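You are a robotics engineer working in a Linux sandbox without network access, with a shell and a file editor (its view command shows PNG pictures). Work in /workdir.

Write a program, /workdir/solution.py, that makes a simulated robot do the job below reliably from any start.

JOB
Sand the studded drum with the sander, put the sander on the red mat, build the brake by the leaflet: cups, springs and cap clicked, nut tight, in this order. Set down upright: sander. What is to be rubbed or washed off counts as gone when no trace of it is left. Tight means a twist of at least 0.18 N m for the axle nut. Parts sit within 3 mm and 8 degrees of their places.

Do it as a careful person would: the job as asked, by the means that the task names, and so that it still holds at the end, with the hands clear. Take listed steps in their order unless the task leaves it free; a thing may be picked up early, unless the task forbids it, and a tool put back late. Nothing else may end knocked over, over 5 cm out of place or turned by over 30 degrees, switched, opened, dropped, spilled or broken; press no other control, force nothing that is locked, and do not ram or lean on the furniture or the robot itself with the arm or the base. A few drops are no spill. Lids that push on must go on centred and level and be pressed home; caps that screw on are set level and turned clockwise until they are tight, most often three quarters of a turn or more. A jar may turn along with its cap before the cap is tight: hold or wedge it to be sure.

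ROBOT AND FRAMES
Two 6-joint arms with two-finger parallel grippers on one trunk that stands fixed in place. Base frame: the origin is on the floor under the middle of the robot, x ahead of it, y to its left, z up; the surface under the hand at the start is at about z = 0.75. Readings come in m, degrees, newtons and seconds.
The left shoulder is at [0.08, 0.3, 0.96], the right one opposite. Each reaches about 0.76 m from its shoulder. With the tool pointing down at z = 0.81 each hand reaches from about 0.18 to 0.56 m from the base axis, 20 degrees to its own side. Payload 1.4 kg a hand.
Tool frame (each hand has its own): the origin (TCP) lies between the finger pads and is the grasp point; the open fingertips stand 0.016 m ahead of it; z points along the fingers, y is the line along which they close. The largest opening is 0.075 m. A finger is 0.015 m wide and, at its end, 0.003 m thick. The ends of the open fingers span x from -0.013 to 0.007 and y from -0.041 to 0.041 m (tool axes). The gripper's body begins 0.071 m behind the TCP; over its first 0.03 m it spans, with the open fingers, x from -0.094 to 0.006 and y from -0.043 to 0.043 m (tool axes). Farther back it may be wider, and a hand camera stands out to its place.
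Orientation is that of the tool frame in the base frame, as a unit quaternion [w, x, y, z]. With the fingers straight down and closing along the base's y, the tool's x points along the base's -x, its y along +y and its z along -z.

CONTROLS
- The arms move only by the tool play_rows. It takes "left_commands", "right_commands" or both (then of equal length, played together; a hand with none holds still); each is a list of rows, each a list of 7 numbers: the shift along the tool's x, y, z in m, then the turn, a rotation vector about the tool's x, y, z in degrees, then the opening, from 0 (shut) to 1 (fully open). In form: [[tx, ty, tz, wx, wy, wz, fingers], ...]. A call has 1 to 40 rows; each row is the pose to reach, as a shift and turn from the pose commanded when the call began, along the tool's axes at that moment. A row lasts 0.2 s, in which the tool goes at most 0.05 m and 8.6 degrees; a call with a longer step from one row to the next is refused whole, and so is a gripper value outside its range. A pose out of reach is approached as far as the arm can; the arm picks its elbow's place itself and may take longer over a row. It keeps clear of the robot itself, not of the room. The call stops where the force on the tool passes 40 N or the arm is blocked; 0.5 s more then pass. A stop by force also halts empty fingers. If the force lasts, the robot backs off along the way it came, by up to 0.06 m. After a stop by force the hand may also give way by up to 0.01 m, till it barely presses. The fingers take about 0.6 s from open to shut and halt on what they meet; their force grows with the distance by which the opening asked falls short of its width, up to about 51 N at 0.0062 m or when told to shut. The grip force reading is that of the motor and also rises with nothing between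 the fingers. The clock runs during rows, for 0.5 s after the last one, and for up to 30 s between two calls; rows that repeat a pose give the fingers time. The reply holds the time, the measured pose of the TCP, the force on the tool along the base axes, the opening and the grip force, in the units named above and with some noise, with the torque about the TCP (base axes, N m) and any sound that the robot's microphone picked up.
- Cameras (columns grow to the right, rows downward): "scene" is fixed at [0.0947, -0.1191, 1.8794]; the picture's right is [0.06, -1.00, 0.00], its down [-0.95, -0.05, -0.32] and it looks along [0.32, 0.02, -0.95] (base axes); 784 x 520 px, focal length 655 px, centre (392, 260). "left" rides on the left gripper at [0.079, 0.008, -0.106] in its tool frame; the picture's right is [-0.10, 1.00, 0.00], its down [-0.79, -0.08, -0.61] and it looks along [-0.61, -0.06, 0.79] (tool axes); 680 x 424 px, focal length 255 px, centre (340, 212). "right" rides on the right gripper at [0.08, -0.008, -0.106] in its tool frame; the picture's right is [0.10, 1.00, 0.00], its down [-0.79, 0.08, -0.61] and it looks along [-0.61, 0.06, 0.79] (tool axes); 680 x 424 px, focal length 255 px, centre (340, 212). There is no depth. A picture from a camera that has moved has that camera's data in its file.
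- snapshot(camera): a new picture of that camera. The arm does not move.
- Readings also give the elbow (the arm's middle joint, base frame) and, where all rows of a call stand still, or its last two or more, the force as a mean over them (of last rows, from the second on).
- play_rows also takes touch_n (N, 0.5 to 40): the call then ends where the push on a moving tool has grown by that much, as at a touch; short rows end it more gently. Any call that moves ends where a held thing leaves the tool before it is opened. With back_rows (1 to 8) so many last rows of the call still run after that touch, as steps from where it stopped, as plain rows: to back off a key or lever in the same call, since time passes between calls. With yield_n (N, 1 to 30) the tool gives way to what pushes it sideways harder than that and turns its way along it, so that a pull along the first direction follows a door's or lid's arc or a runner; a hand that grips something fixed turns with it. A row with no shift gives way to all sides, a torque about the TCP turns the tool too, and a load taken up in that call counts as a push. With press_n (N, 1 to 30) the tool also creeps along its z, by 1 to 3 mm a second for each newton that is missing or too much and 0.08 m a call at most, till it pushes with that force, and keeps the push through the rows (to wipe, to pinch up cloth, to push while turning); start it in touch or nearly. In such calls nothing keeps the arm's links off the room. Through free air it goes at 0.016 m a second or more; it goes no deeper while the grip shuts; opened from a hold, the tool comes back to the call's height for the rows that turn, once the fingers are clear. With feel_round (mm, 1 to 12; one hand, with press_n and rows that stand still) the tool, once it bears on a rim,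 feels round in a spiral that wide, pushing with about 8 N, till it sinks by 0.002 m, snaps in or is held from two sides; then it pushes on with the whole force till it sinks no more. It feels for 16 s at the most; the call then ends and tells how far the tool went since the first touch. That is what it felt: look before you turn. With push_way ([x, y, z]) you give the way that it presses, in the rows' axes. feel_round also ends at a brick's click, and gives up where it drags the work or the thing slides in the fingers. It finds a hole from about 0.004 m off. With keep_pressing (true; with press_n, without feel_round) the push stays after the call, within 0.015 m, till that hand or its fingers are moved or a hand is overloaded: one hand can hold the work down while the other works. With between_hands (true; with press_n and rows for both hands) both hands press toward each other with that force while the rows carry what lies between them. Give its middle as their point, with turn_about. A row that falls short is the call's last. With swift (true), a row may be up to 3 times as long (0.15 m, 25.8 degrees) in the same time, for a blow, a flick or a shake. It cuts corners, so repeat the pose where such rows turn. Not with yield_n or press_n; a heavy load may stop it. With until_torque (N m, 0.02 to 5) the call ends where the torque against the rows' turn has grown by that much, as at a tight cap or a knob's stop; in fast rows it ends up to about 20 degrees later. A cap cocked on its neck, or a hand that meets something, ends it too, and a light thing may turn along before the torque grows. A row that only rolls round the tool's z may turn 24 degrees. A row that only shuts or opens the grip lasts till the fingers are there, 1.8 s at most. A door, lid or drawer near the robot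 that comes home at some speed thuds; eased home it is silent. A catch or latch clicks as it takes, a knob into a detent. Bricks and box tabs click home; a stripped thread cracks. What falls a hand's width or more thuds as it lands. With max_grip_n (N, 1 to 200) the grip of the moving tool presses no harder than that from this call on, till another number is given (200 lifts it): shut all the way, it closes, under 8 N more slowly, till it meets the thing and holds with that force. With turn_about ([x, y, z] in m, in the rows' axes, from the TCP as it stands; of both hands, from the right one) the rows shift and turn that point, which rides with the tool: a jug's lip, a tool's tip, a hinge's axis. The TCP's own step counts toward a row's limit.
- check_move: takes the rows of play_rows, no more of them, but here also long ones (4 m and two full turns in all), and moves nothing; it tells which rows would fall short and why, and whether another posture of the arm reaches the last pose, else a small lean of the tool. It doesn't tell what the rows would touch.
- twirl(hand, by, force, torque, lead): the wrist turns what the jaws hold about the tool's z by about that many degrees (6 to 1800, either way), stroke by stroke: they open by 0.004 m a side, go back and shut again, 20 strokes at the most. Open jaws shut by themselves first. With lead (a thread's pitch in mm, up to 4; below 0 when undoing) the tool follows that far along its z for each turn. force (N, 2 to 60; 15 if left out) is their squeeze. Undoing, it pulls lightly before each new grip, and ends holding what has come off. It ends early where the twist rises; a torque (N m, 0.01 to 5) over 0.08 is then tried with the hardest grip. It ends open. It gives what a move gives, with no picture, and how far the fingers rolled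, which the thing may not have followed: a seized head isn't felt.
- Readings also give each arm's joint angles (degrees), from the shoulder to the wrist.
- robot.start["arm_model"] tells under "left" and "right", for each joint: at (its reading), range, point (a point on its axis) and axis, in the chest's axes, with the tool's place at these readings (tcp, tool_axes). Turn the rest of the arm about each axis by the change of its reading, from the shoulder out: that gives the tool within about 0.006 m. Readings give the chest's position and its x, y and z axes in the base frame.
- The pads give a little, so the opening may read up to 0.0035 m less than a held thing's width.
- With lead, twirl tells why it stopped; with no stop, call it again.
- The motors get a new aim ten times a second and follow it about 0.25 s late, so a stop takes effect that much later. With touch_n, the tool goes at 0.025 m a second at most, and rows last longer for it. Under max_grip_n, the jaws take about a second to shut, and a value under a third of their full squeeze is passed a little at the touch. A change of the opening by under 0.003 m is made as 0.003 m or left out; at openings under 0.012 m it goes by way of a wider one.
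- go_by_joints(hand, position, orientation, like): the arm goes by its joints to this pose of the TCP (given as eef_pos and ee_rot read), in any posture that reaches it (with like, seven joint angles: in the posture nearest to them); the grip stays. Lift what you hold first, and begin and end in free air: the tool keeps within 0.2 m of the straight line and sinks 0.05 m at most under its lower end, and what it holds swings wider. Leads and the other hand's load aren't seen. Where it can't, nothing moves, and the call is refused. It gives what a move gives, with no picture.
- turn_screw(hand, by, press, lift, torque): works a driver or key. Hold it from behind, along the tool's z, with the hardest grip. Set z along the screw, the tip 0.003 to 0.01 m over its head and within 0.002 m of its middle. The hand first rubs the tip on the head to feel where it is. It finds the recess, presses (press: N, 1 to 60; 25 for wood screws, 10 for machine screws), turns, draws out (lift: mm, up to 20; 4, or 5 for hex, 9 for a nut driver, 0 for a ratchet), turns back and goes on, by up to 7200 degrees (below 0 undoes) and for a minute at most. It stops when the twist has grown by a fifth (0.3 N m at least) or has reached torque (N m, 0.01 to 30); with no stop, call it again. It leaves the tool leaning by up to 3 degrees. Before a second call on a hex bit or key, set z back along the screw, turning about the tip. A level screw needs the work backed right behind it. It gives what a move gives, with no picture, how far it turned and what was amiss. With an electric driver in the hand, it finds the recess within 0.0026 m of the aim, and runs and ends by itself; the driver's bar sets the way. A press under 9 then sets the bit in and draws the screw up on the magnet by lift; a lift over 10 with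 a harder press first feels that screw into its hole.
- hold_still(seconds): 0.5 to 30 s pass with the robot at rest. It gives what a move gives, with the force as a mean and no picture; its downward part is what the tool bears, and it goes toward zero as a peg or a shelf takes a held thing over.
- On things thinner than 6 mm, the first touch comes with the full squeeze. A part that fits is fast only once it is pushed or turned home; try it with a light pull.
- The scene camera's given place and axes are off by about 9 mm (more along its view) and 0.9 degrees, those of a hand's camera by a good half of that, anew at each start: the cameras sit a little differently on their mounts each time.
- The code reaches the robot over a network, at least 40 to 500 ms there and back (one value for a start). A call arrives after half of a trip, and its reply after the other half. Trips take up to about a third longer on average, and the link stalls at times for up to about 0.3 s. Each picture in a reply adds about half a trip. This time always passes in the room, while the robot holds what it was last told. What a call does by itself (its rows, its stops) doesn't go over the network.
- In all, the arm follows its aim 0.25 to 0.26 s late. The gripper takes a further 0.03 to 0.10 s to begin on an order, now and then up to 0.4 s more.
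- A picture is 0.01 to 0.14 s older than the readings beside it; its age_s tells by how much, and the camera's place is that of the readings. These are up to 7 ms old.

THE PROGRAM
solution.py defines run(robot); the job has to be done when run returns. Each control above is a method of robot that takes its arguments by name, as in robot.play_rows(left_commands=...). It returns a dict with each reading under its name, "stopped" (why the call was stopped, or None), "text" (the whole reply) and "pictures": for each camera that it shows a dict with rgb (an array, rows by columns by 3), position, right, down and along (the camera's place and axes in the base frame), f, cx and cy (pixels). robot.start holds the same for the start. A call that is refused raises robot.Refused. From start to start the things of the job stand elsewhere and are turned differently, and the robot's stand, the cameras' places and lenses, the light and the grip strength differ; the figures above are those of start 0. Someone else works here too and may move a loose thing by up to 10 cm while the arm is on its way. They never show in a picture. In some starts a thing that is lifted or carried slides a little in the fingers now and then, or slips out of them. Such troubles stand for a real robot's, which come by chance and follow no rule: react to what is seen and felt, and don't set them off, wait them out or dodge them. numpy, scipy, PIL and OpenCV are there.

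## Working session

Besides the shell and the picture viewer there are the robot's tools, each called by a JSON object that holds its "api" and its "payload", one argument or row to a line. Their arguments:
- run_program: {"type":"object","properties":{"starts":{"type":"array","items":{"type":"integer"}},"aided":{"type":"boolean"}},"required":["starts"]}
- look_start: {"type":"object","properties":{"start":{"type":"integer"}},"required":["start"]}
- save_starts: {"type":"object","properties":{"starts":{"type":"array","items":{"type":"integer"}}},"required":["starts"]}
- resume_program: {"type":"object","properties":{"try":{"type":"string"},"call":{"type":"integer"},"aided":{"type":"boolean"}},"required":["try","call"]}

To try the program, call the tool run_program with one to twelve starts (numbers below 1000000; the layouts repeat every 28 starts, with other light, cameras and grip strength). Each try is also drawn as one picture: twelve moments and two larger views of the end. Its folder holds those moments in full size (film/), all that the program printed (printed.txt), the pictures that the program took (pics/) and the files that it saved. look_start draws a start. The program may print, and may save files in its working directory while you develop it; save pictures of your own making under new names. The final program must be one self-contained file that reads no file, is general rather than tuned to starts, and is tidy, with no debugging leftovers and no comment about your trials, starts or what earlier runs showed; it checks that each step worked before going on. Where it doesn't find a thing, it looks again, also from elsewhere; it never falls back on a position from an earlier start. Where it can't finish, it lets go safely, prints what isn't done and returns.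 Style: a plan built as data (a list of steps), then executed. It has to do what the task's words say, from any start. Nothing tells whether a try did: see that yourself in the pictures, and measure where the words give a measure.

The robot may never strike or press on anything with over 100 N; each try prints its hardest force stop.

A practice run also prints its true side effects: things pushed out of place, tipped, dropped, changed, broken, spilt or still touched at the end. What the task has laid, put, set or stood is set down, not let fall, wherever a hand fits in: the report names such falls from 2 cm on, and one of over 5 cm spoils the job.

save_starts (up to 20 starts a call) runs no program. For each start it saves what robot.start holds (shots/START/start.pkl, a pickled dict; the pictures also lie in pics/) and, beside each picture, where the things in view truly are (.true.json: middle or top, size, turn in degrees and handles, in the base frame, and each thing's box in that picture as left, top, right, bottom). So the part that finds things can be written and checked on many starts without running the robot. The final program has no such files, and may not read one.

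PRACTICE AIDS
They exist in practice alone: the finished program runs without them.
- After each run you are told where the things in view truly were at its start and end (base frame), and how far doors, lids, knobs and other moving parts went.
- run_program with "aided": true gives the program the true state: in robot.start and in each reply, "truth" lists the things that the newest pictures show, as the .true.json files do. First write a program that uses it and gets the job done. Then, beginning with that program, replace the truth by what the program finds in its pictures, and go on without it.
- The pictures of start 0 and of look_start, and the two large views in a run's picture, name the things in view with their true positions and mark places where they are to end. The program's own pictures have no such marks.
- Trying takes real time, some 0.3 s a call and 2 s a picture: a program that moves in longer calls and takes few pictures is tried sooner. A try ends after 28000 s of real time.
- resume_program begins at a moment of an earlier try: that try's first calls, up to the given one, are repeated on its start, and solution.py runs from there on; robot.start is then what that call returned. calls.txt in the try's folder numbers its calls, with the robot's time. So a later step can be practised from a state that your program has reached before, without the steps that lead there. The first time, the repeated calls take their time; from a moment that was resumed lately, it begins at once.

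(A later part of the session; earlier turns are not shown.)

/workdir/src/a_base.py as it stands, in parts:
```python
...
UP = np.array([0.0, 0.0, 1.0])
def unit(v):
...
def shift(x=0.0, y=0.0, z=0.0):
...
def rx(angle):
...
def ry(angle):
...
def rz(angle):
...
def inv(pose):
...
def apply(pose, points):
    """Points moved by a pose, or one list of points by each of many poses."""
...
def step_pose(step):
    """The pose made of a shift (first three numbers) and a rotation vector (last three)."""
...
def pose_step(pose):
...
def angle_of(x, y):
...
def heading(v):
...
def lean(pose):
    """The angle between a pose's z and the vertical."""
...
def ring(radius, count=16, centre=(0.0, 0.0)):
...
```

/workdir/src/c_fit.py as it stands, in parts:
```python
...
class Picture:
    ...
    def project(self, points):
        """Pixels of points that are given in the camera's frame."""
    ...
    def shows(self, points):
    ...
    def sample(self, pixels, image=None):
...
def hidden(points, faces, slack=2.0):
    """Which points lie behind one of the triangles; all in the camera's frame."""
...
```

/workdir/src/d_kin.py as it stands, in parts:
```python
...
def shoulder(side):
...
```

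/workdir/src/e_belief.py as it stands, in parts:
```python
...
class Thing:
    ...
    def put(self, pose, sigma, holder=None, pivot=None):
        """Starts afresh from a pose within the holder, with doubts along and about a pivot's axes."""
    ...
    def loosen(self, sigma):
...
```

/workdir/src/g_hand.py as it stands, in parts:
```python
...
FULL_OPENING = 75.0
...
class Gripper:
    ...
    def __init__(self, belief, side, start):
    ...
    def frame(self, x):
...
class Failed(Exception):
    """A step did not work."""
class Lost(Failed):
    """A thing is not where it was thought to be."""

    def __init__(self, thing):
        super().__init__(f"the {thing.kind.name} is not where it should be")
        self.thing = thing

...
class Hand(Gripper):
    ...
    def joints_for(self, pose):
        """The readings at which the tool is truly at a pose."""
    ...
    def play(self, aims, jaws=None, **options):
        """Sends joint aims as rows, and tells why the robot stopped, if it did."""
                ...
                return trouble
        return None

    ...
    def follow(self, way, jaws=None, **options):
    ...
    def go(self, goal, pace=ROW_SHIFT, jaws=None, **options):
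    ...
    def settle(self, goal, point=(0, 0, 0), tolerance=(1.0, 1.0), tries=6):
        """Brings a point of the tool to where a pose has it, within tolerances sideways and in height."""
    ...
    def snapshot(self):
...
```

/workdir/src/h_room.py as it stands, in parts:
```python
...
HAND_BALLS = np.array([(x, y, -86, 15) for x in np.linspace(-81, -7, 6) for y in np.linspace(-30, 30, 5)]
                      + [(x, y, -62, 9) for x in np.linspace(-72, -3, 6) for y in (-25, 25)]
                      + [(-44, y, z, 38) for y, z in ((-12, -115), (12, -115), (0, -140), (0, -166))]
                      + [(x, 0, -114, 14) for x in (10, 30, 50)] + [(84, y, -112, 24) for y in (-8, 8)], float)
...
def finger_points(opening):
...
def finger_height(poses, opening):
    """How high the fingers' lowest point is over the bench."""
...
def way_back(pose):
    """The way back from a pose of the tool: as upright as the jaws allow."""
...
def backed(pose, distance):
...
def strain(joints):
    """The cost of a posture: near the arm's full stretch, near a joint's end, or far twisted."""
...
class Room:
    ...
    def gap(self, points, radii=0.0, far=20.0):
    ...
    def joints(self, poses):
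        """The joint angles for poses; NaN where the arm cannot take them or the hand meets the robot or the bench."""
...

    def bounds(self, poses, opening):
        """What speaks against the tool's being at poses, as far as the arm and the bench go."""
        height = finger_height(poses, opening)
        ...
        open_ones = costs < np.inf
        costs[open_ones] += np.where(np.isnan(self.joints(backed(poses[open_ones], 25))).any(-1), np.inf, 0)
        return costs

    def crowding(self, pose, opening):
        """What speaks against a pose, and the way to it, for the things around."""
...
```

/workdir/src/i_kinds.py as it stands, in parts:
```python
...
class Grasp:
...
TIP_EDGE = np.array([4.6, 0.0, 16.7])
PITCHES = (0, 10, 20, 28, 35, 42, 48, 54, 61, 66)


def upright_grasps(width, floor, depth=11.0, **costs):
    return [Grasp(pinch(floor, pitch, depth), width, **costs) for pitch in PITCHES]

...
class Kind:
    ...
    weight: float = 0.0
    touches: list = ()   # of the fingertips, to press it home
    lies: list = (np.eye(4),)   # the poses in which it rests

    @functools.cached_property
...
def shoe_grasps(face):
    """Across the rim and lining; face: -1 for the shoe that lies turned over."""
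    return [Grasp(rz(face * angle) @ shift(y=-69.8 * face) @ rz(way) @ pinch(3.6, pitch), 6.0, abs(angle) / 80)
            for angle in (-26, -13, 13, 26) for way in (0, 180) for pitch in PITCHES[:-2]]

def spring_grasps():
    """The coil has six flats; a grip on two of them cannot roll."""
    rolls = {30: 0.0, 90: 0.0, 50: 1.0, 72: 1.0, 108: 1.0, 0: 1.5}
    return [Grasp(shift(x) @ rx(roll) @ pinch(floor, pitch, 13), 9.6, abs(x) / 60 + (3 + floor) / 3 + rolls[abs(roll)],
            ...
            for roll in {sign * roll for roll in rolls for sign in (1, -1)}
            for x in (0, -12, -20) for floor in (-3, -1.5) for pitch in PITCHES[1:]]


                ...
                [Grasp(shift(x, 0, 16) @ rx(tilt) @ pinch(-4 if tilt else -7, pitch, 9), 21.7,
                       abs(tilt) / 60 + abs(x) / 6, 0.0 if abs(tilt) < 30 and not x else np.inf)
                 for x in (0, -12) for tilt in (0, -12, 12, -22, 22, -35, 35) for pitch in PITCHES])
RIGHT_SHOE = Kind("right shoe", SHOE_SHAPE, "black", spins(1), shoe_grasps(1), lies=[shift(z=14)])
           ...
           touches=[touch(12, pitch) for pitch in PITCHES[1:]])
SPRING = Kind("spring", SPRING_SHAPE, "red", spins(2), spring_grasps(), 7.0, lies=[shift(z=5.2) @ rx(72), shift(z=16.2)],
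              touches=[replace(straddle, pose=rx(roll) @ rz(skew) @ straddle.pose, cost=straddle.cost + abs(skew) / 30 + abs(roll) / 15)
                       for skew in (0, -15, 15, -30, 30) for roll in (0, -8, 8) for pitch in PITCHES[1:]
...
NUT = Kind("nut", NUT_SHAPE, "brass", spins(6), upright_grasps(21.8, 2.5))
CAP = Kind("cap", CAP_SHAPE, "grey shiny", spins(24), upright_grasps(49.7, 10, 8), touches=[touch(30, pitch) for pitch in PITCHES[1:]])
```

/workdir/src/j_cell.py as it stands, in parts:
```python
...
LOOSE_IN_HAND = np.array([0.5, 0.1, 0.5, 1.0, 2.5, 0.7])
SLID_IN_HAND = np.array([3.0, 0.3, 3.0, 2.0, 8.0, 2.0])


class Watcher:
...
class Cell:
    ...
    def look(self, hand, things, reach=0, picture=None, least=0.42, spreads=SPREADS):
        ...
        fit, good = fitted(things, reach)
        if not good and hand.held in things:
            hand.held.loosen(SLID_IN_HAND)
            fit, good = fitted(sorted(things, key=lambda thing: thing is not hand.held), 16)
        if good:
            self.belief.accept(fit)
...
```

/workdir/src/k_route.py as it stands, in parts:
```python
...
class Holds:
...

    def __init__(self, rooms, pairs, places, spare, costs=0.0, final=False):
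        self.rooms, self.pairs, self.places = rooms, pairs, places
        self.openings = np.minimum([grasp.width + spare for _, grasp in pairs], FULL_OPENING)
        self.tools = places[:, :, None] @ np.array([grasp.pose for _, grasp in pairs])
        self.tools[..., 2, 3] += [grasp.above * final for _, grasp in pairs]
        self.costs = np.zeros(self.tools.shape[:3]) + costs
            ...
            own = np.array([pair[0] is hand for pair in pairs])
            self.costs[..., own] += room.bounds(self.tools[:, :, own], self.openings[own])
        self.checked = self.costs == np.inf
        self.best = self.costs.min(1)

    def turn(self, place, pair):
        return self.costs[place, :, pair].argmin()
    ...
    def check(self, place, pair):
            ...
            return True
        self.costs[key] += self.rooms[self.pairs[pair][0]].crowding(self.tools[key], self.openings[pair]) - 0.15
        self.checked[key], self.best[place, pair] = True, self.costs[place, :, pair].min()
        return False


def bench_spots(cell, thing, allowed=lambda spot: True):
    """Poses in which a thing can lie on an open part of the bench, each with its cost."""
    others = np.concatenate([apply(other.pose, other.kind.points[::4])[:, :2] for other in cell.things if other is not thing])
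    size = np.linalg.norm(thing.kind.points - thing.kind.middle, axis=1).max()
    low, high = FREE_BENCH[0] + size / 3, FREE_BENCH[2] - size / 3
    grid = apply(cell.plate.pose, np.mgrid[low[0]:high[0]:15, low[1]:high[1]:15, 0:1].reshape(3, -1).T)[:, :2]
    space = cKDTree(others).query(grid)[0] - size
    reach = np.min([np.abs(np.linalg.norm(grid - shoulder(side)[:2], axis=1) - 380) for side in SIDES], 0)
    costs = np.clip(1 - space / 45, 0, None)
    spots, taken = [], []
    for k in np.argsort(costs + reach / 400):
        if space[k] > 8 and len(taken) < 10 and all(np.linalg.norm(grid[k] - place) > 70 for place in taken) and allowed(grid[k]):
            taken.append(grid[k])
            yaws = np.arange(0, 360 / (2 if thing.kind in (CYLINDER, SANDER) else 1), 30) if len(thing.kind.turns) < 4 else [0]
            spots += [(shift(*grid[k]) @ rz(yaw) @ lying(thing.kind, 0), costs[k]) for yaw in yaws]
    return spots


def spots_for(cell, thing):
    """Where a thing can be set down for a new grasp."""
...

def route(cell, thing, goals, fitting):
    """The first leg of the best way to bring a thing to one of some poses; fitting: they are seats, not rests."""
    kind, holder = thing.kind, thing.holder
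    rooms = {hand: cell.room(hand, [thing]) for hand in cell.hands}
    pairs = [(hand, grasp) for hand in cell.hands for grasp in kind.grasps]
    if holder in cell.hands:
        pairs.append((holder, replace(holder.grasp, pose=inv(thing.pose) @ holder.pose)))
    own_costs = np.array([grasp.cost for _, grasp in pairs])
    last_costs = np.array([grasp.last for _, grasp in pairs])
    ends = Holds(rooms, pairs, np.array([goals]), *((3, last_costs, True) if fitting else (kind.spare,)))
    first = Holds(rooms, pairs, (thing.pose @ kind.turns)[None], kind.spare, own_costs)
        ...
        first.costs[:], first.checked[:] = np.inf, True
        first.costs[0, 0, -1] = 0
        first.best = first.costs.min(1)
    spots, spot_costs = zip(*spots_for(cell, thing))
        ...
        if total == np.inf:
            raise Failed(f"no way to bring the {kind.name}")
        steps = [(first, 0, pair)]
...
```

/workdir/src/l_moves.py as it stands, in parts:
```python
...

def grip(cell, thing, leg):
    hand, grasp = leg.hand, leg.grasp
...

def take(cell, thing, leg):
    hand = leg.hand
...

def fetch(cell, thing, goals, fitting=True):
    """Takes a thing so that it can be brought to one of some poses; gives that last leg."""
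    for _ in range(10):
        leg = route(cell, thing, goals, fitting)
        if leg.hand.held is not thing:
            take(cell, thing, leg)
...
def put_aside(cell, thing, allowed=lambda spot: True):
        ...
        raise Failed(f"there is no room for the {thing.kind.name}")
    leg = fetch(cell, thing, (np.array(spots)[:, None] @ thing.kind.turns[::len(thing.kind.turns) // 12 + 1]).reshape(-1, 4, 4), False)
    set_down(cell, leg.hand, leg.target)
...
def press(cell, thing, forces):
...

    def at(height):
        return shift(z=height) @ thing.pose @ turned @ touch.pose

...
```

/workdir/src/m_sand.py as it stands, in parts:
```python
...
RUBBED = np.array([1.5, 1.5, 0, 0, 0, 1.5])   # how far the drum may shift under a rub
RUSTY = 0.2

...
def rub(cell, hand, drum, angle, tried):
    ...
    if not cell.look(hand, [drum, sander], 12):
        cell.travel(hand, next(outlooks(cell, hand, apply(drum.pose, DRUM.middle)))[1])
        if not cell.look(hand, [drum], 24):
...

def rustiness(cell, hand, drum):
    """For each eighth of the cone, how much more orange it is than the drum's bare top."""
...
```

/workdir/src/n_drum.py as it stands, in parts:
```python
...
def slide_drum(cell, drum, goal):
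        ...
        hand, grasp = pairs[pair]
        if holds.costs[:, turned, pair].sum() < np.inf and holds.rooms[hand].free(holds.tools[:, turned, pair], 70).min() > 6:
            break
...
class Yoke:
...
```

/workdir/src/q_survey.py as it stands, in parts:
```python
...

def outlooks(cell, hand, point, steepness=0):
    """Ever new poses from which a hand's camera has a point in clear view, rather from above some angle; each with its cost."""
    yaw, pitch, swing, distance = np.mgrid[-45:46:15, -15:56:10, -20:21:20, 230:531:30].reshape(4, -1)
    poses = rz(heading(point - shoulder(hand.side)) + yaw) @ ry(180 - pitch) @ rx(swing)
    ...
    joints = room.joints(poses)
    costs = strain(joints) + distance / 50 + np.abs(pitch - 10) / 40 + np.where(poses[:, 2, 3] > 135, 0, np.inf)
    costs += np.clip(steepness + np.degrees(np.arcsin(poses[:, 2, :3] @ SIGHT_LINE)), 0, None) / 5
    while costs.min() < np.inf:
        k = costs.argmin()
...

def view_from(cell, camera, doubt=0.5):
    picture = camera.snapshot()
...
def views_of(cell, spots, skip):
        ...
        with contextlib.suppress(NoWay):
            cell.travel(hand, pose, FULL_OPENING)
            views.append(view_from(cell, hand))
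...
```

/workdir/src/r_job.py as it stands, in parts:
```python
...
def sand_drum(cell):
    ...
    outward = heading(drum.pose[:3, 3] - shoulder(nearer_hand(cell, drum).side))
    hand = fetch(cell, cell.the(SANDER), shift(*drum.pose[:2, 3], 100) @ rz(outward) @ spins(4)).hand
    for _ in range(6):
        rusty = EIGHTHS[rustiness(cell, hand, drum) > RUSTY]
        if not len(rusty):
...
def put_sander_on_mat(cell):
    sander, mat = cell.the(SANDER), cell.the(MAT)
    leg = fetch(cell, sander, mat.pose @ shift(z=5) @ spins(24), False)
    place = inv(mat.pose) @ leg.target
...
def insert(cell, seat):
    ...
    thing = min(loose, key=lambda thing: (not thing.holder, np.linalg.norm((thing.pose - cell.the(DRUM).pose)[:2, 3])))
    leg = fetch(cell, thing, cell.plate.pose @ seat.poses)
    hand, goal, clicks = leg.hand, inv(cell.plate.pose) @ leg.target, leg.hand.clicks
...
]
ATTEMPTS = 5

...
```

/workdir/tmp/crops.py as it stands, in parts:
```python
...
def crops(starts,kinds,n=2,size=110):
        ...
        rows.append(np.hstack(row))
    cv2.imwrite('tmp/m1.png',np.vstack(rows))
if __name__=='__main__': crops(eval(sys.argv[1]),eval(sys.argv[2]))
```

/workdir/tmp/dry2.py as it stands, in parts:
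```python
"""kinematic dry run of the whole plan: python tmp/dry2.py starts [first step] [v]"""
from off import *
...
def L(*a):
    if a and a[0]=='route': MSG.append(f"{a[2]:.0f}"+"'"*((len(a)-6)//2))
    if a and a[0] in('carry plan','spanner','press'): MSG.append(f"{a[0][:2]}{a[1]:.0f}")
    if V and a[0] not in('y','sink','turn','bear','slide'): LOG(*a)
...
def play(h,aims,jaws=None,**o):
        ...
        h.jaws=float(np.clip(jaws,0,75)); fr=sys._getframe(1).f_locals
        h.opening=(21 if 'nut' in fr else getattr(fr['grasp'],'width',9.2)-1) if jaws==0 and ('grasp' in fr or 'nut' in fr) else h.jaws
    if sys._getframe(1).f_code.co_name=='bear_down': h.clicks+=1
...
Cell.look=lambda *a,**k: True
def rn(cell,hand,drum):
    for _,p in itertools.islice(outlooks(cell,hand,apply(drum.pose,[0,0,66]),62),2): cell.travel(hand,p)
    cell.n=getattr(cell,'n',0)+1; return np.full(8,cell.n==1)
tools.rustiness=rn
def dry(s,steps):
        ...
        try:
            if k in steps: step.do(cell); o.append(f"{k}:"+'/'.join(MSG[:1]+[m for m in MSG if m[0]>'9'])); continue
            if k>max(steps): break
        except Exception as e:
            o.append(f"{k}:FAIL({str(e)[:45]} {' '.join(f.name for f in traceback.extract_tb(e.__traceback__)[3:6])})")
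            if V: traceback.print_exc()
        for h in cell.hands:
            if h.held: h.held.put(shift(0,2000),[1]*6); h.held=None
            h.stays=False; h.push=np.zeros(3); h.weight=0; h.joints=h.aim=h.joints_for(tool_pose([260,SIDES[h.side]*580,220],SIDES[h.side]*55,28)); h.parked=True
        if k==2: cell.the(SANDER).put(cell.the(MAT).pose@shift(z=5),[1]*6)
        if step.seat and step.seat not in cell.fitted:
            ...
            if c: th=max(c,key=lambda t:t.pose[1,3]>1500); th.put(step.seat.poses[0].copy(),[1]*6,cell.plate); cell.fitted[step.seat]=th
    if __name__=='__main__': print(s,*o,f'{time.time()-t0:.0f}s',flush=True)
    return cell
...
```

```bash
cd /workdir; tmp/e <<'E'
# hover height is part of the route
sub('src/h_room.py','''    def bounds(self, poses, opening):
        """What speaks against the tool's being at poses, as far as the arm and the bench go."""''','''    def bounds(self, poses, opening, rise=0.0):
        """What speaks against the tool's being at poses, and some way above them, as far as the arm and the bench go."""''')
sub('src/h_room.py','''        costs[open_ones] += np.where(np.isnan(self.joints(backed(poses[open_ones], 25))).any(-1), np.inf, 0)
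''','''        costs[open_ones] += np.where(np.isnan(self.joints(backed(poses[open_ones], 25))).any(-1), np.inf, 0)
        if rise:
            costs[open_ones] = np.maximum(costs[open_ones], strain(self.joints(shift(z=rise) @ poses[open_ones])))
''')
sub('src/k_route.py','costs=0.0, final=False):','costs=0.0, rise=0.0):')
sub('src/k_route.py','grasp.above * final for','grasp.above * bool(rise) for')
sub('src/k_route.py','self.openings[own])','self.openings[own], rise)')
sub('src/k_route.py','''        return False


def bench_spots''','''        return False

    def choose(self):
        """The best hand, grasp and pose of the thing for the first place, or None."""
        while not self.check(0, self.best[0].argmin()):
            pass
        pair = self.best[0].argmin()
        LOG("choose", self.best[0, pair], self.pairs[pair][0].side, lean(self.pairs[pair][1].pose))
        return (*self.pairs[pair], self.pose(0, pair)) if self.best[0, pair] < np.inf else None


def best_hold(cell, thing, grasps, spare):
    rooms = {hand: cell.room(hand, [thing]) for hand in cell.hands}
    pairs = [(hand, grasp) for hand in cell.hands for grasp in grasps]
    costs = [grasp.cost + hand.parked / 2 for hand, grasp in pairs]
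    hold = pairs and Holds(rooms, pairs, (thing.pose @ thing.kind.turns)[None], spare, costs).choose()
    if not hold:
        raise Failed(f"no hand can get at the {thing.kind.name}")
    return hold


def bench_spots''')
sub('src/k_route.py','''def route(cell, thing, goals, fitting):
    """The first leg of the best way to bring a thing to one of some poses; fitting: they are seats, not rests."""''','''def route(cell, thing, goals, rise):
    """The first leg of the best way to bring a thing to one of some poses, or None; seats are entered from a rise."""''')
sub('src/k_route.py','*((3, last_costs, True) if fitting else','*((3, last_costs, rise) if rise else')
sub('src/k_route.py','''            raise Failed(f"no way to bring the {kind.name}")''','''            return None''')
cut('src/l_moves.py','def grip(','def take(','''def close_on(cell, thing, hand, grasp, source):
    """Brings the jaws round a thing, which counts as lying at a pose, and shuts them; gives how far off they are."""
    thing.base = thing.base @ inv(thing.pose) @ source
    jaws = min(grasp.width + thing.kind.spare, FULL_OPENING)

    def at(back):
        return backed(thing.pose @ grasp.pose, back)

    cell.travel(hand, cell.room(hand).clear_of(at(0), 50), min(jaws + 20, FULL_OPENING))
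    if not cell.look(hand, [thing], 24):
        raise Lost(thing)
    hand.go(at(24), 12, jaws)
    if not cell.look(hand, [thing], 8):
        raise Lost(thing)
    hand.settle(at(22), GRIP_POINT, (2.0, 4), 3)
    hand.go(at(0), 6)
    hand.settle(at(0), GRIP_POINT, (1.8, 1.2))
    if finger_height(at(0), jaws) < 2:
        hand.bears, hand.push = GRIP_POINT, -3 * UP
        hand.follow([hand.joints_for(shift(z=-2) @ at(0))] * 2)
    hand.play([hand.aim], 0)
    hand.push = np.zeros(3)
    LOG("took", thing.kind.name, hand.side, "off", pose_step(inv(hand.pose) @ at(0)), "opening", hand.opening, hand.force)
    return pose_step(inv(hand.pose) @ at(0))


def grip(cell, thing, leg):
    hand, grasp = leg.hand, leg.grasp
    off = close_on(cell, thing, hand, grasp, leg.source)
    if not -5 < hand.opening - grasp.width < 3:
        hand.play([hand.aim], grasp.width + thing.kind.spare)
        raise Lost(thing)
    hand.held, hand.grasp = thing, grasp
    pivot = shift(*GRIP_POINT) @ ry(angle_of(*(way_back(hand.pose) @ hand.pose[:3, :3])[[2, 0]]))
    thing.put(step_pose(off * [1, 0, 1, 0, 1, 0]) @ inv(grasp.pose), [1.5, 0.6, 1.5, 3.0, 3.0, 1.5], hand, pivot)


def tug(cell, thing):
    """Pinches what the fingertips can reach of a far thing, and draws it nearer along the bench."""
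    hand, grasp, source = best_hold(cell, thing, thing.kind.tugs, thing.kind.spare)
    close_on(cell, thing, hand, grasp, source)
    room, points = cell.room(hand, [thing]), np.r_[apply(thing.pose, thing.kind.points[::10]), apply(hand.pose, finger_points(30))]
    inward = heading(shoulder(hand.side) - thing.pose[:3, 3])
    ways = [(rz(inward + aside) @ shift(length))[:3, 3] for aside in (0, -20, 20, -40, 40) for length in (55, 40, 25)]
    way = max(ways, key=lambda way: 5 * room.gap(points + np.linspace(way / 3, way, 4)[:, None], far=12).min()
              + (way @ rz(inward)[:3, 0]) - 100 * np.isnan(room.joints(shift(*way) @ hand.pose)).any())
    LOG("tug", way)
    hand.go(shift(*way) @ hand.pose, 6)
    let_go(hand, thing.kind.spare + 10)
    thing.put(shift(*way) @ thing.pose, RESTING)
    raise Lost(thing, "was out of reach and has been drawn nearer")


''')
sub('src/l_moves.py','def fetch(cell, thing, goals, fitting=True):','def fetch(cell, thing, goals, rise=0.0):')
sub('src/l_moves.py','''        leg = route(cell, thing, goals, fitting)
        if leg.hand.held is not thing:''','''        leg = route(cell, thing, goals, rise)
        if not leg and thing.holder:
            break
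        elif not leg:
            tug(cell, thing)
        elif leg.hand.held is not thing:''')
sub('src/l_moves.py','.reshape(-1, 4, 4), False)','.reshape(-1, 4, 4))')
cut('src/l_moves.py','''    rooms = {hand: cell.room(hand, [thing]) for hand in cell.hands}
    pairs = [(hand, touch)''','    def at(height):\n        return shift(z=height) @ thing.pose @ turned','''    hand, touch, source = best_hold(cell, thing, thing.kind.touches, 0)
    turned = inv(thing.pose) @ source

''')
sub('src/r_job.py','@ rz(outward) @ spins(4)).hand','@ rz(outward) @ spins(4), 10).hand')
sub('src/r_job.py','@ spins(24), False)','@ spins(24))')
sub('src/r_job.py','cell.plate.pose @ seat.poses)','cell.plate.pose @ seat.poses, seat.entry + seat.clear)')
sub('src/r_job.py','ATTEMPTS = 5','ATTEMPTS = 6')
sub('src/g_hand.py','''    def __init__(self, thing):
        super().__init__(f"the {thing.kind.name} is not where it should be")''','''    def __init__(self, thing, words="is not where it should be"):
        super().__init__(f"the {thing.kind.name} {words}")''')
# grasps
sub('src/i_kinds.py','''PITCHES = (0, 10, 20, 28, 35, 42, 48, 54, 61, 66)
''','''PITCHES = (0, 10, 20, 28, 35, 42, 48, 54, 61, 66)
ALL_PITCHES = (-42, -30, -15, *PITCHES)   # what lies close to the robot is taken with the fingers pointing back
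''')
sub('src/i_kinds.py','''def upright_grasps(width, floor, depth=11.0, **costs):
    return [Grasp(pinch(floor, pitch, depth), width, **costs) for pitch in PITCHES]''','''def upright_grasps(width, floor, depth=11.0, cost=0.0, **costs):
    return [Grasp(pinch(floor, pitch, depth), width, cost + (pitch < 0), **costs) for pitch in ALL_PITCHES]''')
sub('src/i_kinds.py','''    touches: list = ()   # of the fingertips, to press it home
''','''    touches: list = ()   # of the fingertips, to press it home
    tugs: list = ()      # pinches that are good only to draw it along
''')
sub('src/i_kinds.py','''pinch(3.6, pitch), 6.0, abs(angle) / 80)
            for angle in (-26, -13, 13, 26) for way in (0, 180) for pitch in PITCHES[:-2]]''','''pinch(3.6, pitch), 6.0, abs(angle) / 80 + (pitch < 0))
            for angle in (-26, -13, 13, 26) for way in (0, 180) for pitch in ALL_PITCHES[:-2]]''')
sub('src/i_kinds.py','''            for x in (0, -12, -20) for floor in (-3, -1.5) for pitch in PITCHES[1:]]
''','''            for x, floor in ((0, -3), (0, -1.5), (-12, -3), (-12, -1.5), (-20, -3), (-20, -1.5), (-24, -3), (0, 0))
            for pitch in PITCHES[1:-2]]


SPRING_TUGS = [Grasp(shift(x) @ rx(roll) @ rz(skew) @ pinch(-4, pitch, 14), 22 + abs(skew) / 2, abs(skew) / 60 + abs(x) / 30)
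               for x in (0, -14, -30, -38) for roll in (72, -72) for skew in range(-60, 61, 15) for pitch in (20, 35, 42, 46, 50)]
CYLINDER_TUGS = [Grasp(shift(-15, 0, 16) @ rx(tilt) @ rz(skew) @ ry(180 - pitch) @ shift(z=-13), 16 + abs(skew) / 4,
                       abs(tilt) / 60 + abs(skew) / 30)
                 for tilt in range(-60, 61, 10) for skew in (0, -10, 10, -20, 20) for pitch in range(6, 87, 8)]
''')
sub('src/i_kinds.py','''                       abs(tilt) / 60 + abs(x) / 6, 0.0 if abs(tilt) < 30 and not x else np.inf)
                 for x in (0, -12) for tilt in (0, -12, 12, -22, 22, -35, 35) for pitch in PITCHES])''','''                       abs(tilt) / 60 + abs(x) / 6 + (pitch < 0), 0.0 if abs(tilt) < 30 and not x else np.inf)
                 for x in (0, -12) for tilt in (0, -12, 12, -22, 22, -35, 35) for pitch in ALL_PITCHES], tugs=CYLINDER_TUGS)''')
sub('src/i_kinds.py','shift(z=16.2)],\n','shift(z=16.2)], tugs=SPRING_TUGS,\n')
sub('src/i_kinds.py','''touches=[touch(30, pitch) for pitch in PITCHES[1:]])''','''touches=[touch(30, pitch) for pitch in PITCHES[1:]],
           tugs=[Grasp(shift(x) @ pinch(floor, pitch, 14), 50, abs(x) / 8) for x in (0, -4, -8) for floor in (12, 16, 19) for pitch in range(50, 61, 2)])''')
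# looking
sub('src/q_survey.py','cell.travel(hand, pose, FULL_OPENING)','cell.travel(hand, pose, None if hand.held else FULL_OPENING)')
sub('src/q_survey.py','''def outlooks(cell, hand, point, steepness=0):
    """Ever new poses from which a hand's camera has a point in clear view, rather from above some angle; each with its cost."""''','''def outlooks(cell, hand, point, facing=None):
    """Ever new poses from which a hand's camera has a point in clear view, rather from where it is facing; each with its cost."""''')
sub('src/q_survey.py','''    costs += np.clip(steepness + np.degrees(np.arcsin(poses[:, 2, :3] @ SIGHT_LINE)), 0, None) / 5
''','''    if facing is not None:
        costs += np.degrees(np.arccos(-poses[:, :3, :3] @ SIGHT_LINE @ facing)) / 6
''')
sub('src/q_survey.py','230:531:30]','170:531:30]')
sub('src/q_survey.py','costs = strain(joints) + distance / 50 +','costs = strain(joints) + np.abs(distance - 230) / 50 +')
sub('src/j_cell.py','''        if not good and hand.held in things:
            hand.held.loosen(SLID_IN_HAND)
            fit, good = fitted(sorted(things, key=lambda thing: thing is not hand.held), 16)
''','''        for loose in things:
            if not good and loose is not self.plate and loose.holder in (None, hand):
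                loose.loosen(SLID_IN_HAND if loose.holder else NUDGED)
                fit, good = fitted(sorted(things, key=lambda thing: thing is not loose), max(reach, 16))
''')
sub('src/j_cell.py','''SLID_IN_HAND = np.array([3.0, 0.3, 3.0, 2.0, 8.0, 2.0])
''','''SLID_IN_HAND = np.array([3.0, 0.3, 3.0, 2.0, 8.0, 2.0])
NUDGED = np.array([6.0, 6.0, 0.0, 0.0, 0.0, 6.0])
''')
cut('src/m_sand.py','def rustiness(',None,'''def rusty_ones(cell, hand, drum, angles):
    """Those of some eighths of the cone that are more orange than the drum's bare top."""
    slant = CONE_MIDDLE + np.outer([-7, -3, 1, 5], CONE_DOWN)
    patches = apply(rz(np.add.outer(angles, np.linspace(-15, 15, 9))), slant).reshape(len(angles), -1, 3)
    normals, tints = apply(rz(angles), [CONE_NORMAL]), np.ma.masked_all((len(angles), 1))
    views = [outlooks(cell, hand, apply(drum.pose, patch.mean(0)), drum.pose[:3, :3] @ unit(normal[0] + UP))
             for patch, normal in zip(patches, normals)]
    for _ in range(12):
        outward = apply(drum.pose, patches[:, 0]) @ unit(drum.pose[:3, 3] - shoulder(hand.side))
        cell.travel(hand, next_view(views[np.lexsort([-outward, tints.count(1)])[0]]))
        picture = hand.snapshot()
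        if not cell.look(hand, [drum], 20, picture):
            raise Lost(drum)
        eye = inv(hand.eye)
        faces = np.concatenate([hand.body, *(apply(sight.frame(cell.belief.mean)[0], sight.shape.faces)
                                             for sight in [*hand.sights, hand.held.sight, drum.sight])])

        def orange(points):
            seen = apply(eye @ drum.pose, points.reshape(-1, 3))
            red, _, blue = picture.sample(picture.project(seen)[None])[0].T
            shown = picture.shows(seen) & ~hidden(seen, apply(eye, faces), 4)
            return np.ma.array(np.log((red + 5) / (blue + 5)), mask=~shown).reshape(points.shape[:-1])

        tint = orange(patches) - np.ma.median(orange(np.c_[ring(41, 40), np.full(40, 66)]))
        tint[(unit(inv(eye @ drum.pose)[:3, 3] - patches) * normals).sum(-1) < 0.25] = np.ma.masked
        tints = np.ma.hstack([tints, tint])
        LOG("tint", (np.ma.median(tint, 1) * 100).filled(-99).astype(int).tolist(), tint.count(1).tolist())
        if tints.count(1).min() >= 24:
            return angles[np.ma.median(tints, 1) > RUSTY]
    raise Failed("a part of the drum cannot be seen")
''')
sub('src/m_sand.py','RUSTY = 0.2','RUSTY = 0.27')
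sub('src/m_sand.py','next(outlooks(cell, hand, apply(drum.pose, DRUM.middle)))[1]','next_view(outlooks(cell, hand, apply(drum.pose, DRUM.middle)))')
sub('src/q_survey.py','def view_from(','''def next_view(views):
    for _, pose in views:
        return pose
    raise Failed("there is no place to look from")


def view_from(''')
sub('src/r_job.py','rusty = EIGHTHS[rustiness(cell, hand, drum) > RUSTY]','rusty = rusty_ones(cell, hand, drum, rusty)')
sub('tmp/dry2.py','''def rn(cell,hand,drum):
    for _,p in itertools.islice(outlooks(cell,hand,apply(drum.pose,[0,0,66]),62),2): cell.travel(hand,p)
    cell.n=getattr(cell,'n',0)+1; return np.full(8,cell.n==1)
tools.rustiness=rn''','''def rn(cell,hand,drum,angles):
    cell.n=getattr(cell,'n',0)+1; return angles[:8*(cell.n==1)]
tools.rusty_ones=rn''')
sub('tmp/dry2.py','''            if k in steps: step.do(cell); o''','''            if k in steps:
                for att in range(4):
                    try: step.do(cell); break
                    except Lost as e:
                        MSG.append('tug'); [cell.back_off(h,40) for h in cell.hands if not h.parked]
                        if att==3: raise
                o''')
sub('tmp/dry2.py',"if a and a[0] in('carry plan','spanner','press')","if a and a[0] in('carry plan','spanner','choose')")
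sub('tmp/dry2.py',"if k==2: cell.the(SANDER)","if k==2 and any(t.kind is MAT for t in cell.things): cell.the(SANDER)")
sub('tmp/dry2.py',"(21 if 'nut' in fr","(21 if 'nut' in fr")
E
(OMP_NUM_THREADS=1 python tmp/dry2.py "[1,6,7,14,18,21,25,27]" "[8,9]" > tmp/w1.txt 2>&1 &  OMP_NUM_THREADS=1 python tmp/dry2.py "[2,16,21,26,4,10,3,6,27]" "[3,11,17]" > tmp/w2.txt 2>&1; wait); cat tmp/w1.txt tmp/w2.txt | grep -v '^$'
```

```text
1 8:5'/ch5 9:ch2/ch2/tug 22s
6 8:5'/ch4 9:11' 28s
7 8:4/ch5 9:10' 20s
14 8:8'/ch5 9:10' 35s
18 8:FAIL(no hand can get at the spring insert fetch tug) 9:FAIL(no hand can get at the spring insert fetch tug) 8s
21 8:7'/ch5 9:ch2/ch2/tug 26s
25 8:ch2/ch2/tug/ch5 9:6' 23s
27 8:6'/ch5 9:FAIL(no hand can get at the spring insert fetch tug) 11s
2 3:2 11:-0 17:0 4s
16 3:ch4/ch4/tug 11:-0 17:-0 6s
21 3:ch4/ch4/tug 11:-0 17:0 6s
26 3:7' 11:1 17:-0 9s
4 3:5' 11:-0 17:ch2/ch2/tug 7s
10 3:1 11:-0 17:ch2/ch2/tug 4s
3 3:6' 11:1 17:0 7s
6 3:1 11:0 17:0 5s
27 3:4 11:2' 17:0 4s
```

```bash
cd /workdir; cat > tmp/why2.py <<'E'
from off import *
import matplotlib; matplotlib.use('Agg'); import matplotlib.pyplot as plt
f,ax=plt.subplots(1,2,figsize=(10,5))
for a,s in zip(ax,(18,27)):
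    cell=offline(s); h=cell.hands[0]
    for th in cell.things:
        p=apply(th.pose,th.kind.points); a.scatter(-p[:,1],p[:,0],c=p[:,2],s=1,vmin=0,vmax=60)
    for th in cell.things:
        if th.kind is not SPRING: continue
        print(s,th.pose[:3,3].round(),heading(th.pose[:3,0]))
        room=cell.room(h,[th])
        for nm,G in (('g',SPRING.grasps),('t',SPRING.tugs)):
            H=Holds({h:room},[(h,g) for g in G],(th.pose@SPRING.turns)[None],7); o=[]
            for t,p in zip(*np.nonzero(H.costs[0]<1e9)):
                P=H.tools[0,t,p]; o.append((round(float(room.gap(apply(np.stack([P,backed(P,10)]),finger_points(H.openings[p])),far=6).min()),1),round(float(room.arm_gap(P,room.joints(P))),1),round(float(H.costs[0,t,p]),1),apply(G[p].pose,[0,0,13]).round().tolist()))
            print(nm,len(o),sorted(o,reverse=True)[:4])
        c=th.pose[:2,3]
    a.set_xlim(-c[1]-130,-c[1]+130); a.set_ylim(c[0]-150,c[0]+110)
plt.tight_layout(); plt.savefig('tmp/m1.png',dpi=80)
E
OMP_NUM_THREADS=1 python tmp/why2.py
```

```text
Traceback (most recent call last):
  File "/workdir/tmp/why2.py", line 2, in <module>
    import matplotlib; matplotlib.use('Agg'); import matplotlib.pyplot as plt
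    ^^^^^^^^^^^^^^^^^
ModuleNotFoundError: No module named 'matplotlib'
```

View /workdir/tmp/m1.png

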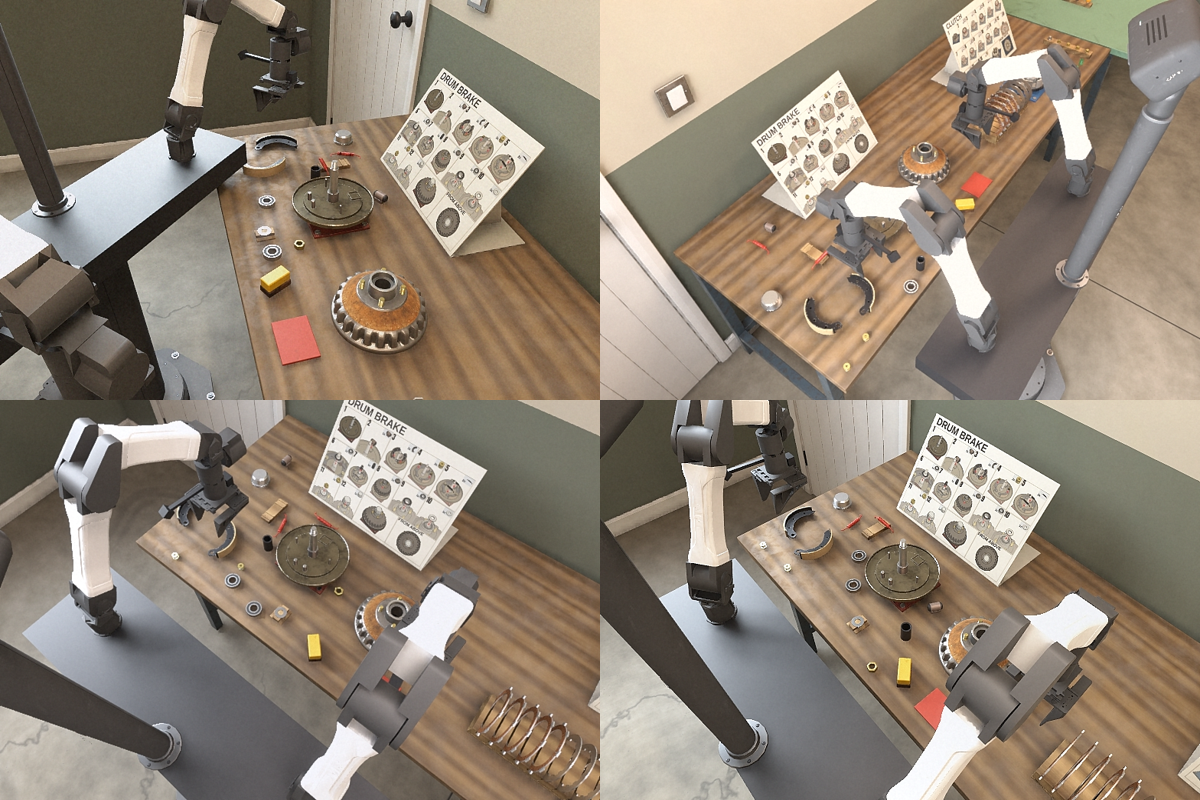

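```bash
cd /workdir; cat > tmp/why2.py <<'E'
from off import *
for s in (18,27):
    cell=offline(s); h=cell.hands[0]
    for th in cell.things:
        if th.kind is not SPRING: continue
        print(s,th.pose[:3,3].round(),round(heading(th.pose[:3,0])),[(o.kind.name,o.pose[:2,3].round().tolist()) for o in cell.things if o is not th and np.linalg.norm((o.pose-th.pose)[:2,3])<130])
        room=cell.room(h,[th])
        for nm,G in (('g',SPRING.grasps),('t',SPRING.tugs)):
            H=Holds({h:room},[(h,g) for g in G],(th.pose@SPRING.turns)[None],7); o=[]
            for t,p in zip(*np.nonzero(H.costs[0]<1e9)):
                P=H.tools[0,t,p]; o.append((round(float(room.gap(apply(np.stack([P,backed(P,10)]),finger_points(H.openings[p])),far=6).min()),1),round(float(room.arm_gap(P,room.joints(P))),1),round(float(H.costs[0,t,p]),1),apply(G[p].pose,[0,0,13]).round().tolist()))
            print(nm,len(o),sorted(o,reverse=True)[:4])
E
OMP_NUM_THREADS=1 python tmp/why2.py
```

```text
18 [530. 438.   5.] 10 [('spring', [595.0, 370.0]), ('cap', [559.0, 535.0]), ('rack', [565.0, 370.0])]
g 96 [(6.0, 20.0, 0.8, [0.0, 3.0, 3.0]), (6.0, 20.0, 0.8, [0.0, 3.0, 2.0]), (6.0, 20.0, 0.8, [0.0, 2.0, 2.0]), (6.0, 20.0, 0.8, [-12.0, 3.0, 3.0])]
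t 180 [(6.0, 20.0, 0.8, [-30.0, 2.0, 0.0]), (6.0, 20.0, 0.7, [-0.0, 2.0, 0.0]), (6.0, 20.0, 0.7, [-0.0, 1.0, 0.0]), (6.0, 20.0, 0.7, [-14.0, 2.0, 0.0])]
18 [595. 370.  16.] -90 [('spring', [530.0, 438.0]), ('rack', [565.0, 370.0])]
g 240 [(2.7, -13.3, 1.8, [-24.0, 2.0, 3.0]), (2.4, -22.7, 1.2, [-24.0, 2.0, 3.0]), (2.0, -15.9, 1.1, [-24.0, 1.0, 3.0]), (1.7, -7.7, 1.0, [-24.0, 1.0, 2.0])]
t 0 []
27 [493. 231.   5.] -106 [('wheel cylinder', [405.0, 217.0]), ('cup', [445.0, 307.0]), ('cup', [407.0, 293.0])]
g 115 [(6.0, 20.0, 3.2, [-20.0, 3.0, 3.0]), (6.0, 20.0, 2.8, [-12.0, 3.0, 3.0]), (6.0, 20.0, 2.0, [-24.0, 2.0, 1.0]), (6.0, 20.0, 1.9, [0.0, 4.0, 4.0])]
t 192 [(6.0, 20.0, 1.5, [-38.0, 1.0, 0.0]), (6.0, 20.0, 1.3, [-30.0, 1.0, 0.0]), (6.0, 20.0, 1.1, [-14.0, 1.0, 0.0]), (6.0, 20.0, 1.0, [-0.0, 1.0, 0.0])]
27 [709. 287.   5.] 70 [('rack', [665.0, 320.0])]
g 0 []
t 30 [(6.0, -11.5, 1.5, [-31.0, 2.0, 0.0]), (6.0, -11.5, 1.4, [-39.0, 2.0, 0.0]), (6.0, -11.6, 1.6, [-15.0, 2.0, 0.0]), (6.0, -21.0, 1.1, [-30.0, 2.0, 0.0])]
```

```bash
cd /workdir; cat > tmp/why2.py <<'E'
from off import *
for s,k,nm in ((18,595,'grasps'),(27,709,'tugs')):
    cell=offline(s); h=cell.hands[0]; print(LEAF.get(str(s)),cell.plate.pose[:2,3])
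    th=next(t for t in cell.things if t.kind is SPRING and abs(t.pose[0,3]-k)<2)
    room=cell.room(h,[th]); G=getattr(SPRING,nm)
    H=Holds({h:room},[(h,g) for g in G],(th.pose@SPRING.turns)[None],7); o=[]
    for t,p in zip(*np.nonzero(H.costs[0]<1e9)):
        P=H.tools[0,t,p]; fg=room.gap(apply(np.stack([P,backed(P,10)]),finger_points(H.openings[p])),far=6).min()
        c=apply(P,HAND_BALLS[:,:3]); d,i=room.tree.query(c); d=d-HAND_BALLS[:,3]; b=d.argmin()
        o.append((round(min(fg,4)+min(d[b],4)/4,1),round(fg,1),round(d[b],1),HAND_BALLS[b].round().tolist(),room.tree.data[i[b]].round().tolist(),P[:3,2].round(2).tolist()))
    for x in sorted(o,reverse=True)[:6]: print(*x)
E
OMP_NUM_THREADS=1 python tmp/why2.py
```

```text
[265, -40, 0] [495. 170.]
2.2 1.2 21.8 [84.0, -8.0, -112.0, 24.0] [551.0, 527.0, 30.0] [0.44, -0.47, -0.76]
2.2 1.2 6.5 [84.0, 8.0, -112.0, 24.0] [551.0, 213.0, 45.0] [0.44, 0.47, -0.76]
1.7 0.7 33.1 [84.0, 8.0, -112.0, 24.0] [496.0, 227.0, 69.0] [0.49, 0.17, -0.85]
1.6 0.6 38.8 [84.0, -8.0, -112.0, 24.0] [546.0, 519.0, 30.0] [0.47, -0.34, -0.81]
1.6 0.6 37.5 [84.0, -8.0, -112.0, 24.0] [547.0, 519.0, 30.0] [0.47, -0.34, -0.81]
1.6 0.6 23.1 [84.0, 8.0, -112.0, 24.0] [540.0, 225.0, 45.0] [0.47, 0.34, -0.81]
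[265, -40, 0] [595. 120.]
1.3 0.3 12.5 [84.0, -8.0, -112.0, 24.0] [571.0, 217.0, 45.0] [0.66, 0.12, -0.74]
1.2 5.0 -11.2 [84.0, -8.0, -112.0, 24.0] [560.0, 213.0, 45.0] [0.66, 0.12, -0.74]
1.2 0.2 14.8 [84.0, -8.0, -112.0, 24.0] [569.0, 217.0, 37.0] [0.75, 0.13, -0.64]
1.2 0.2 4.5 [84.0, -8.0, -112.0, 24.0] [567.0, 216.0, 36.0] [0.75, 0.13, -0.64]
1.1 6.0 -11.5 [84.0, -8.0, -112.0, 24.0] [585.0, 149.0, 11.0] [0.59, 0.49, -0.64]
1.1 6.0 -11.5 [50.0, 0.0, -114.0, 14.0] [596.0, 175.0, 51.0] [0.59, 0.49, -0.64]
```

```bash
cd /workdir; tmp/e <<'E'
sub('src/i_kinds.py','108: 1.0, 0: 1.5}','108: 1.0, 15: 1.5, 0: 1.5}')
sub('src/i_kinds.py','(-24, -3), (0, 0))','(-25, -3), (0, 0))')
cut('src/i_kinds.py','SPRING_TUGS =','CYLINDER_TUGS','''SPRING_TUGS = [Grasp(shift(x) @ rx(roll) @ rz(skew) @ pinch(-4, pitch, 14), width + abs(skew) * slope, abs(skew) / 60 + abs(x) / 30)
               for x, width, slope in ((0, 22, 0.5), (-14, 22, 0.5), (-32, 20, 0.3), (-39, 20, 0.15))
               for roll in (72, -72) for skew in range(-70, 71, 10) for pitch in (20, 35, 42, 46, 50)]
''')
E
OMP_NUM_THREADS=1 python tmp/dry2.py "[18,27,20,12,15]" "[8,9]"; tmp/b 17
```

```text
18 8:8'/ch4 9:5' 25s
27 8:6'/ch5 9:FAIL(no good hold on the spring insert fetch) 27s
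20 8:5'/ch4 9:7' 33s
12 8:6'/ch4 9:FAIL(min() iterable argument is empty insert) 11s
15 8:7'/ch4 9:8' 25s
```

```bash
cd /workdir; tmp/e <<'E'
cut('src/k_route.py','        self.tools = places[:, :, None]','        self.checked = self.costs','''        self.grasps = np.array([grasp.pose for _, grasp in pairs])
        self.lifts = shift(z=np.array([grasp.above * bool(rise) for _, grasp in pairs]))
        self.costs = np.zeros((*places.shape[:2], len(pairs))) + costs
        for (hand, room), place in itertools.product(rooms.items(), range(len(places))):
            own = np.array([pair[0] is hand for pair in pairs])
            self.costs[place][:, own] += room.bounds(self.tools(places[place, :, None], own), self.openings[own], rise)
''')
sub('src/k_route.py','''    def turn(self, place, pair):''','''    def tools(self, poses, pairs):
        return self.lifts[pairs] @ poses @ self.grasps[pairs]

    def turn(self, place, pair):''')
sub('src/k_route.py','crowding(self.tools[key], self','crowding(self.tools(self.places[key[:2]], pair), self')
sub('src/n_drum.py','free(holds.tools[:, turned, pair], 70)','free(holds.places[:, turned] @ grasp.pose, 70)')
E
sed -n '/^def shift/,/^def /p' src/a_base.py; OMP_NUM_THREADS=1 /usr/bin/env time -v python tmp/dry2.py "[27]" "[9]" v 2>&1 | grep -E "route|choose|tug|FAIL|Maximum res|took|down|rror" | cut -c1-200 | head -20
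```

```text
def shift(x=0.0, y=0.0, z=0.0):
    pose = np.eye(4)
    pose[:3, 3] = x, y, z
    return pose


def turn(rotvec):
```

```bash
cd /workdir; tmp/e <<'E'
sub('src/k_route.py','shift(z=np.array([grasp.above * bool(rise) for _, grasp in pairs]))','np.array([shift(z=grasp.above * bool(rise)) for _, grasp in pairs])')
sub('tmp/dry2.py',"f'{time.time()-t0:.0f}s'","f'{time.time()-t0:.0f}s',__import__('resource').getrusage(0).ru_maxrss//1000")
E
OMP_NUM_THREADS=1 python tmp/dry2.py "[27]" "[9]" v 2>&1 | grep -E "route|choose|tug|FAIL|took|down|rror" | cut -c1-200 | head -20
```

```text
choose 3.1 left 68.4
took spring left off [-1.34 -0.   -1.49  0.   -0.   -0.  ] opening 40.0 [ 0.   0.6 -0.2]
tug [-54.99   1.13   0.  ]
route spring 9.8 881 l133@[654 288   5]:2.1 l133@[530 296   5]:0.4 l603@[530 296   5]:-0.1 l603@[437  16  17]:0.1 r59@[437  16  17]:1.5 r59@[558 120  67]:1.0
took spring left off [-0.33 -0.61 -1.87 -0.    0.    0.  ] opening 8.6 [ 0.   0.6 -0.2]
-- 10 slide the inner bearing down the spindle
27 9:FAIL(no good hold on the spring insert fetch) 16s 161
```

```bash
cd /workdir; tmp/e <<'E'
sub('src/k_route.py','''        pairs.append((holder, replace(holder.grasp, pose=inv(thing.pose) @ holder.pose)))
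''','''        pairs += [(holder, holder.grasp), (holder, replace(holder.grasp, pose=inv(thing.pose) @ holder.pose))]
''')
sub('src/k_route.py','first.costs[0, 0, -1] = 0\n','first.costs[0, 0, -2:] = 4, 0   # the grasp as it was meant to be is only a last resort\n')
E
OMP_NUM_THREADS=1 python tmp/dry2.py "[27]" "[9]"; tmp/b 17
```

```text
27 9:ch3/ch3/tug 39s 161
```

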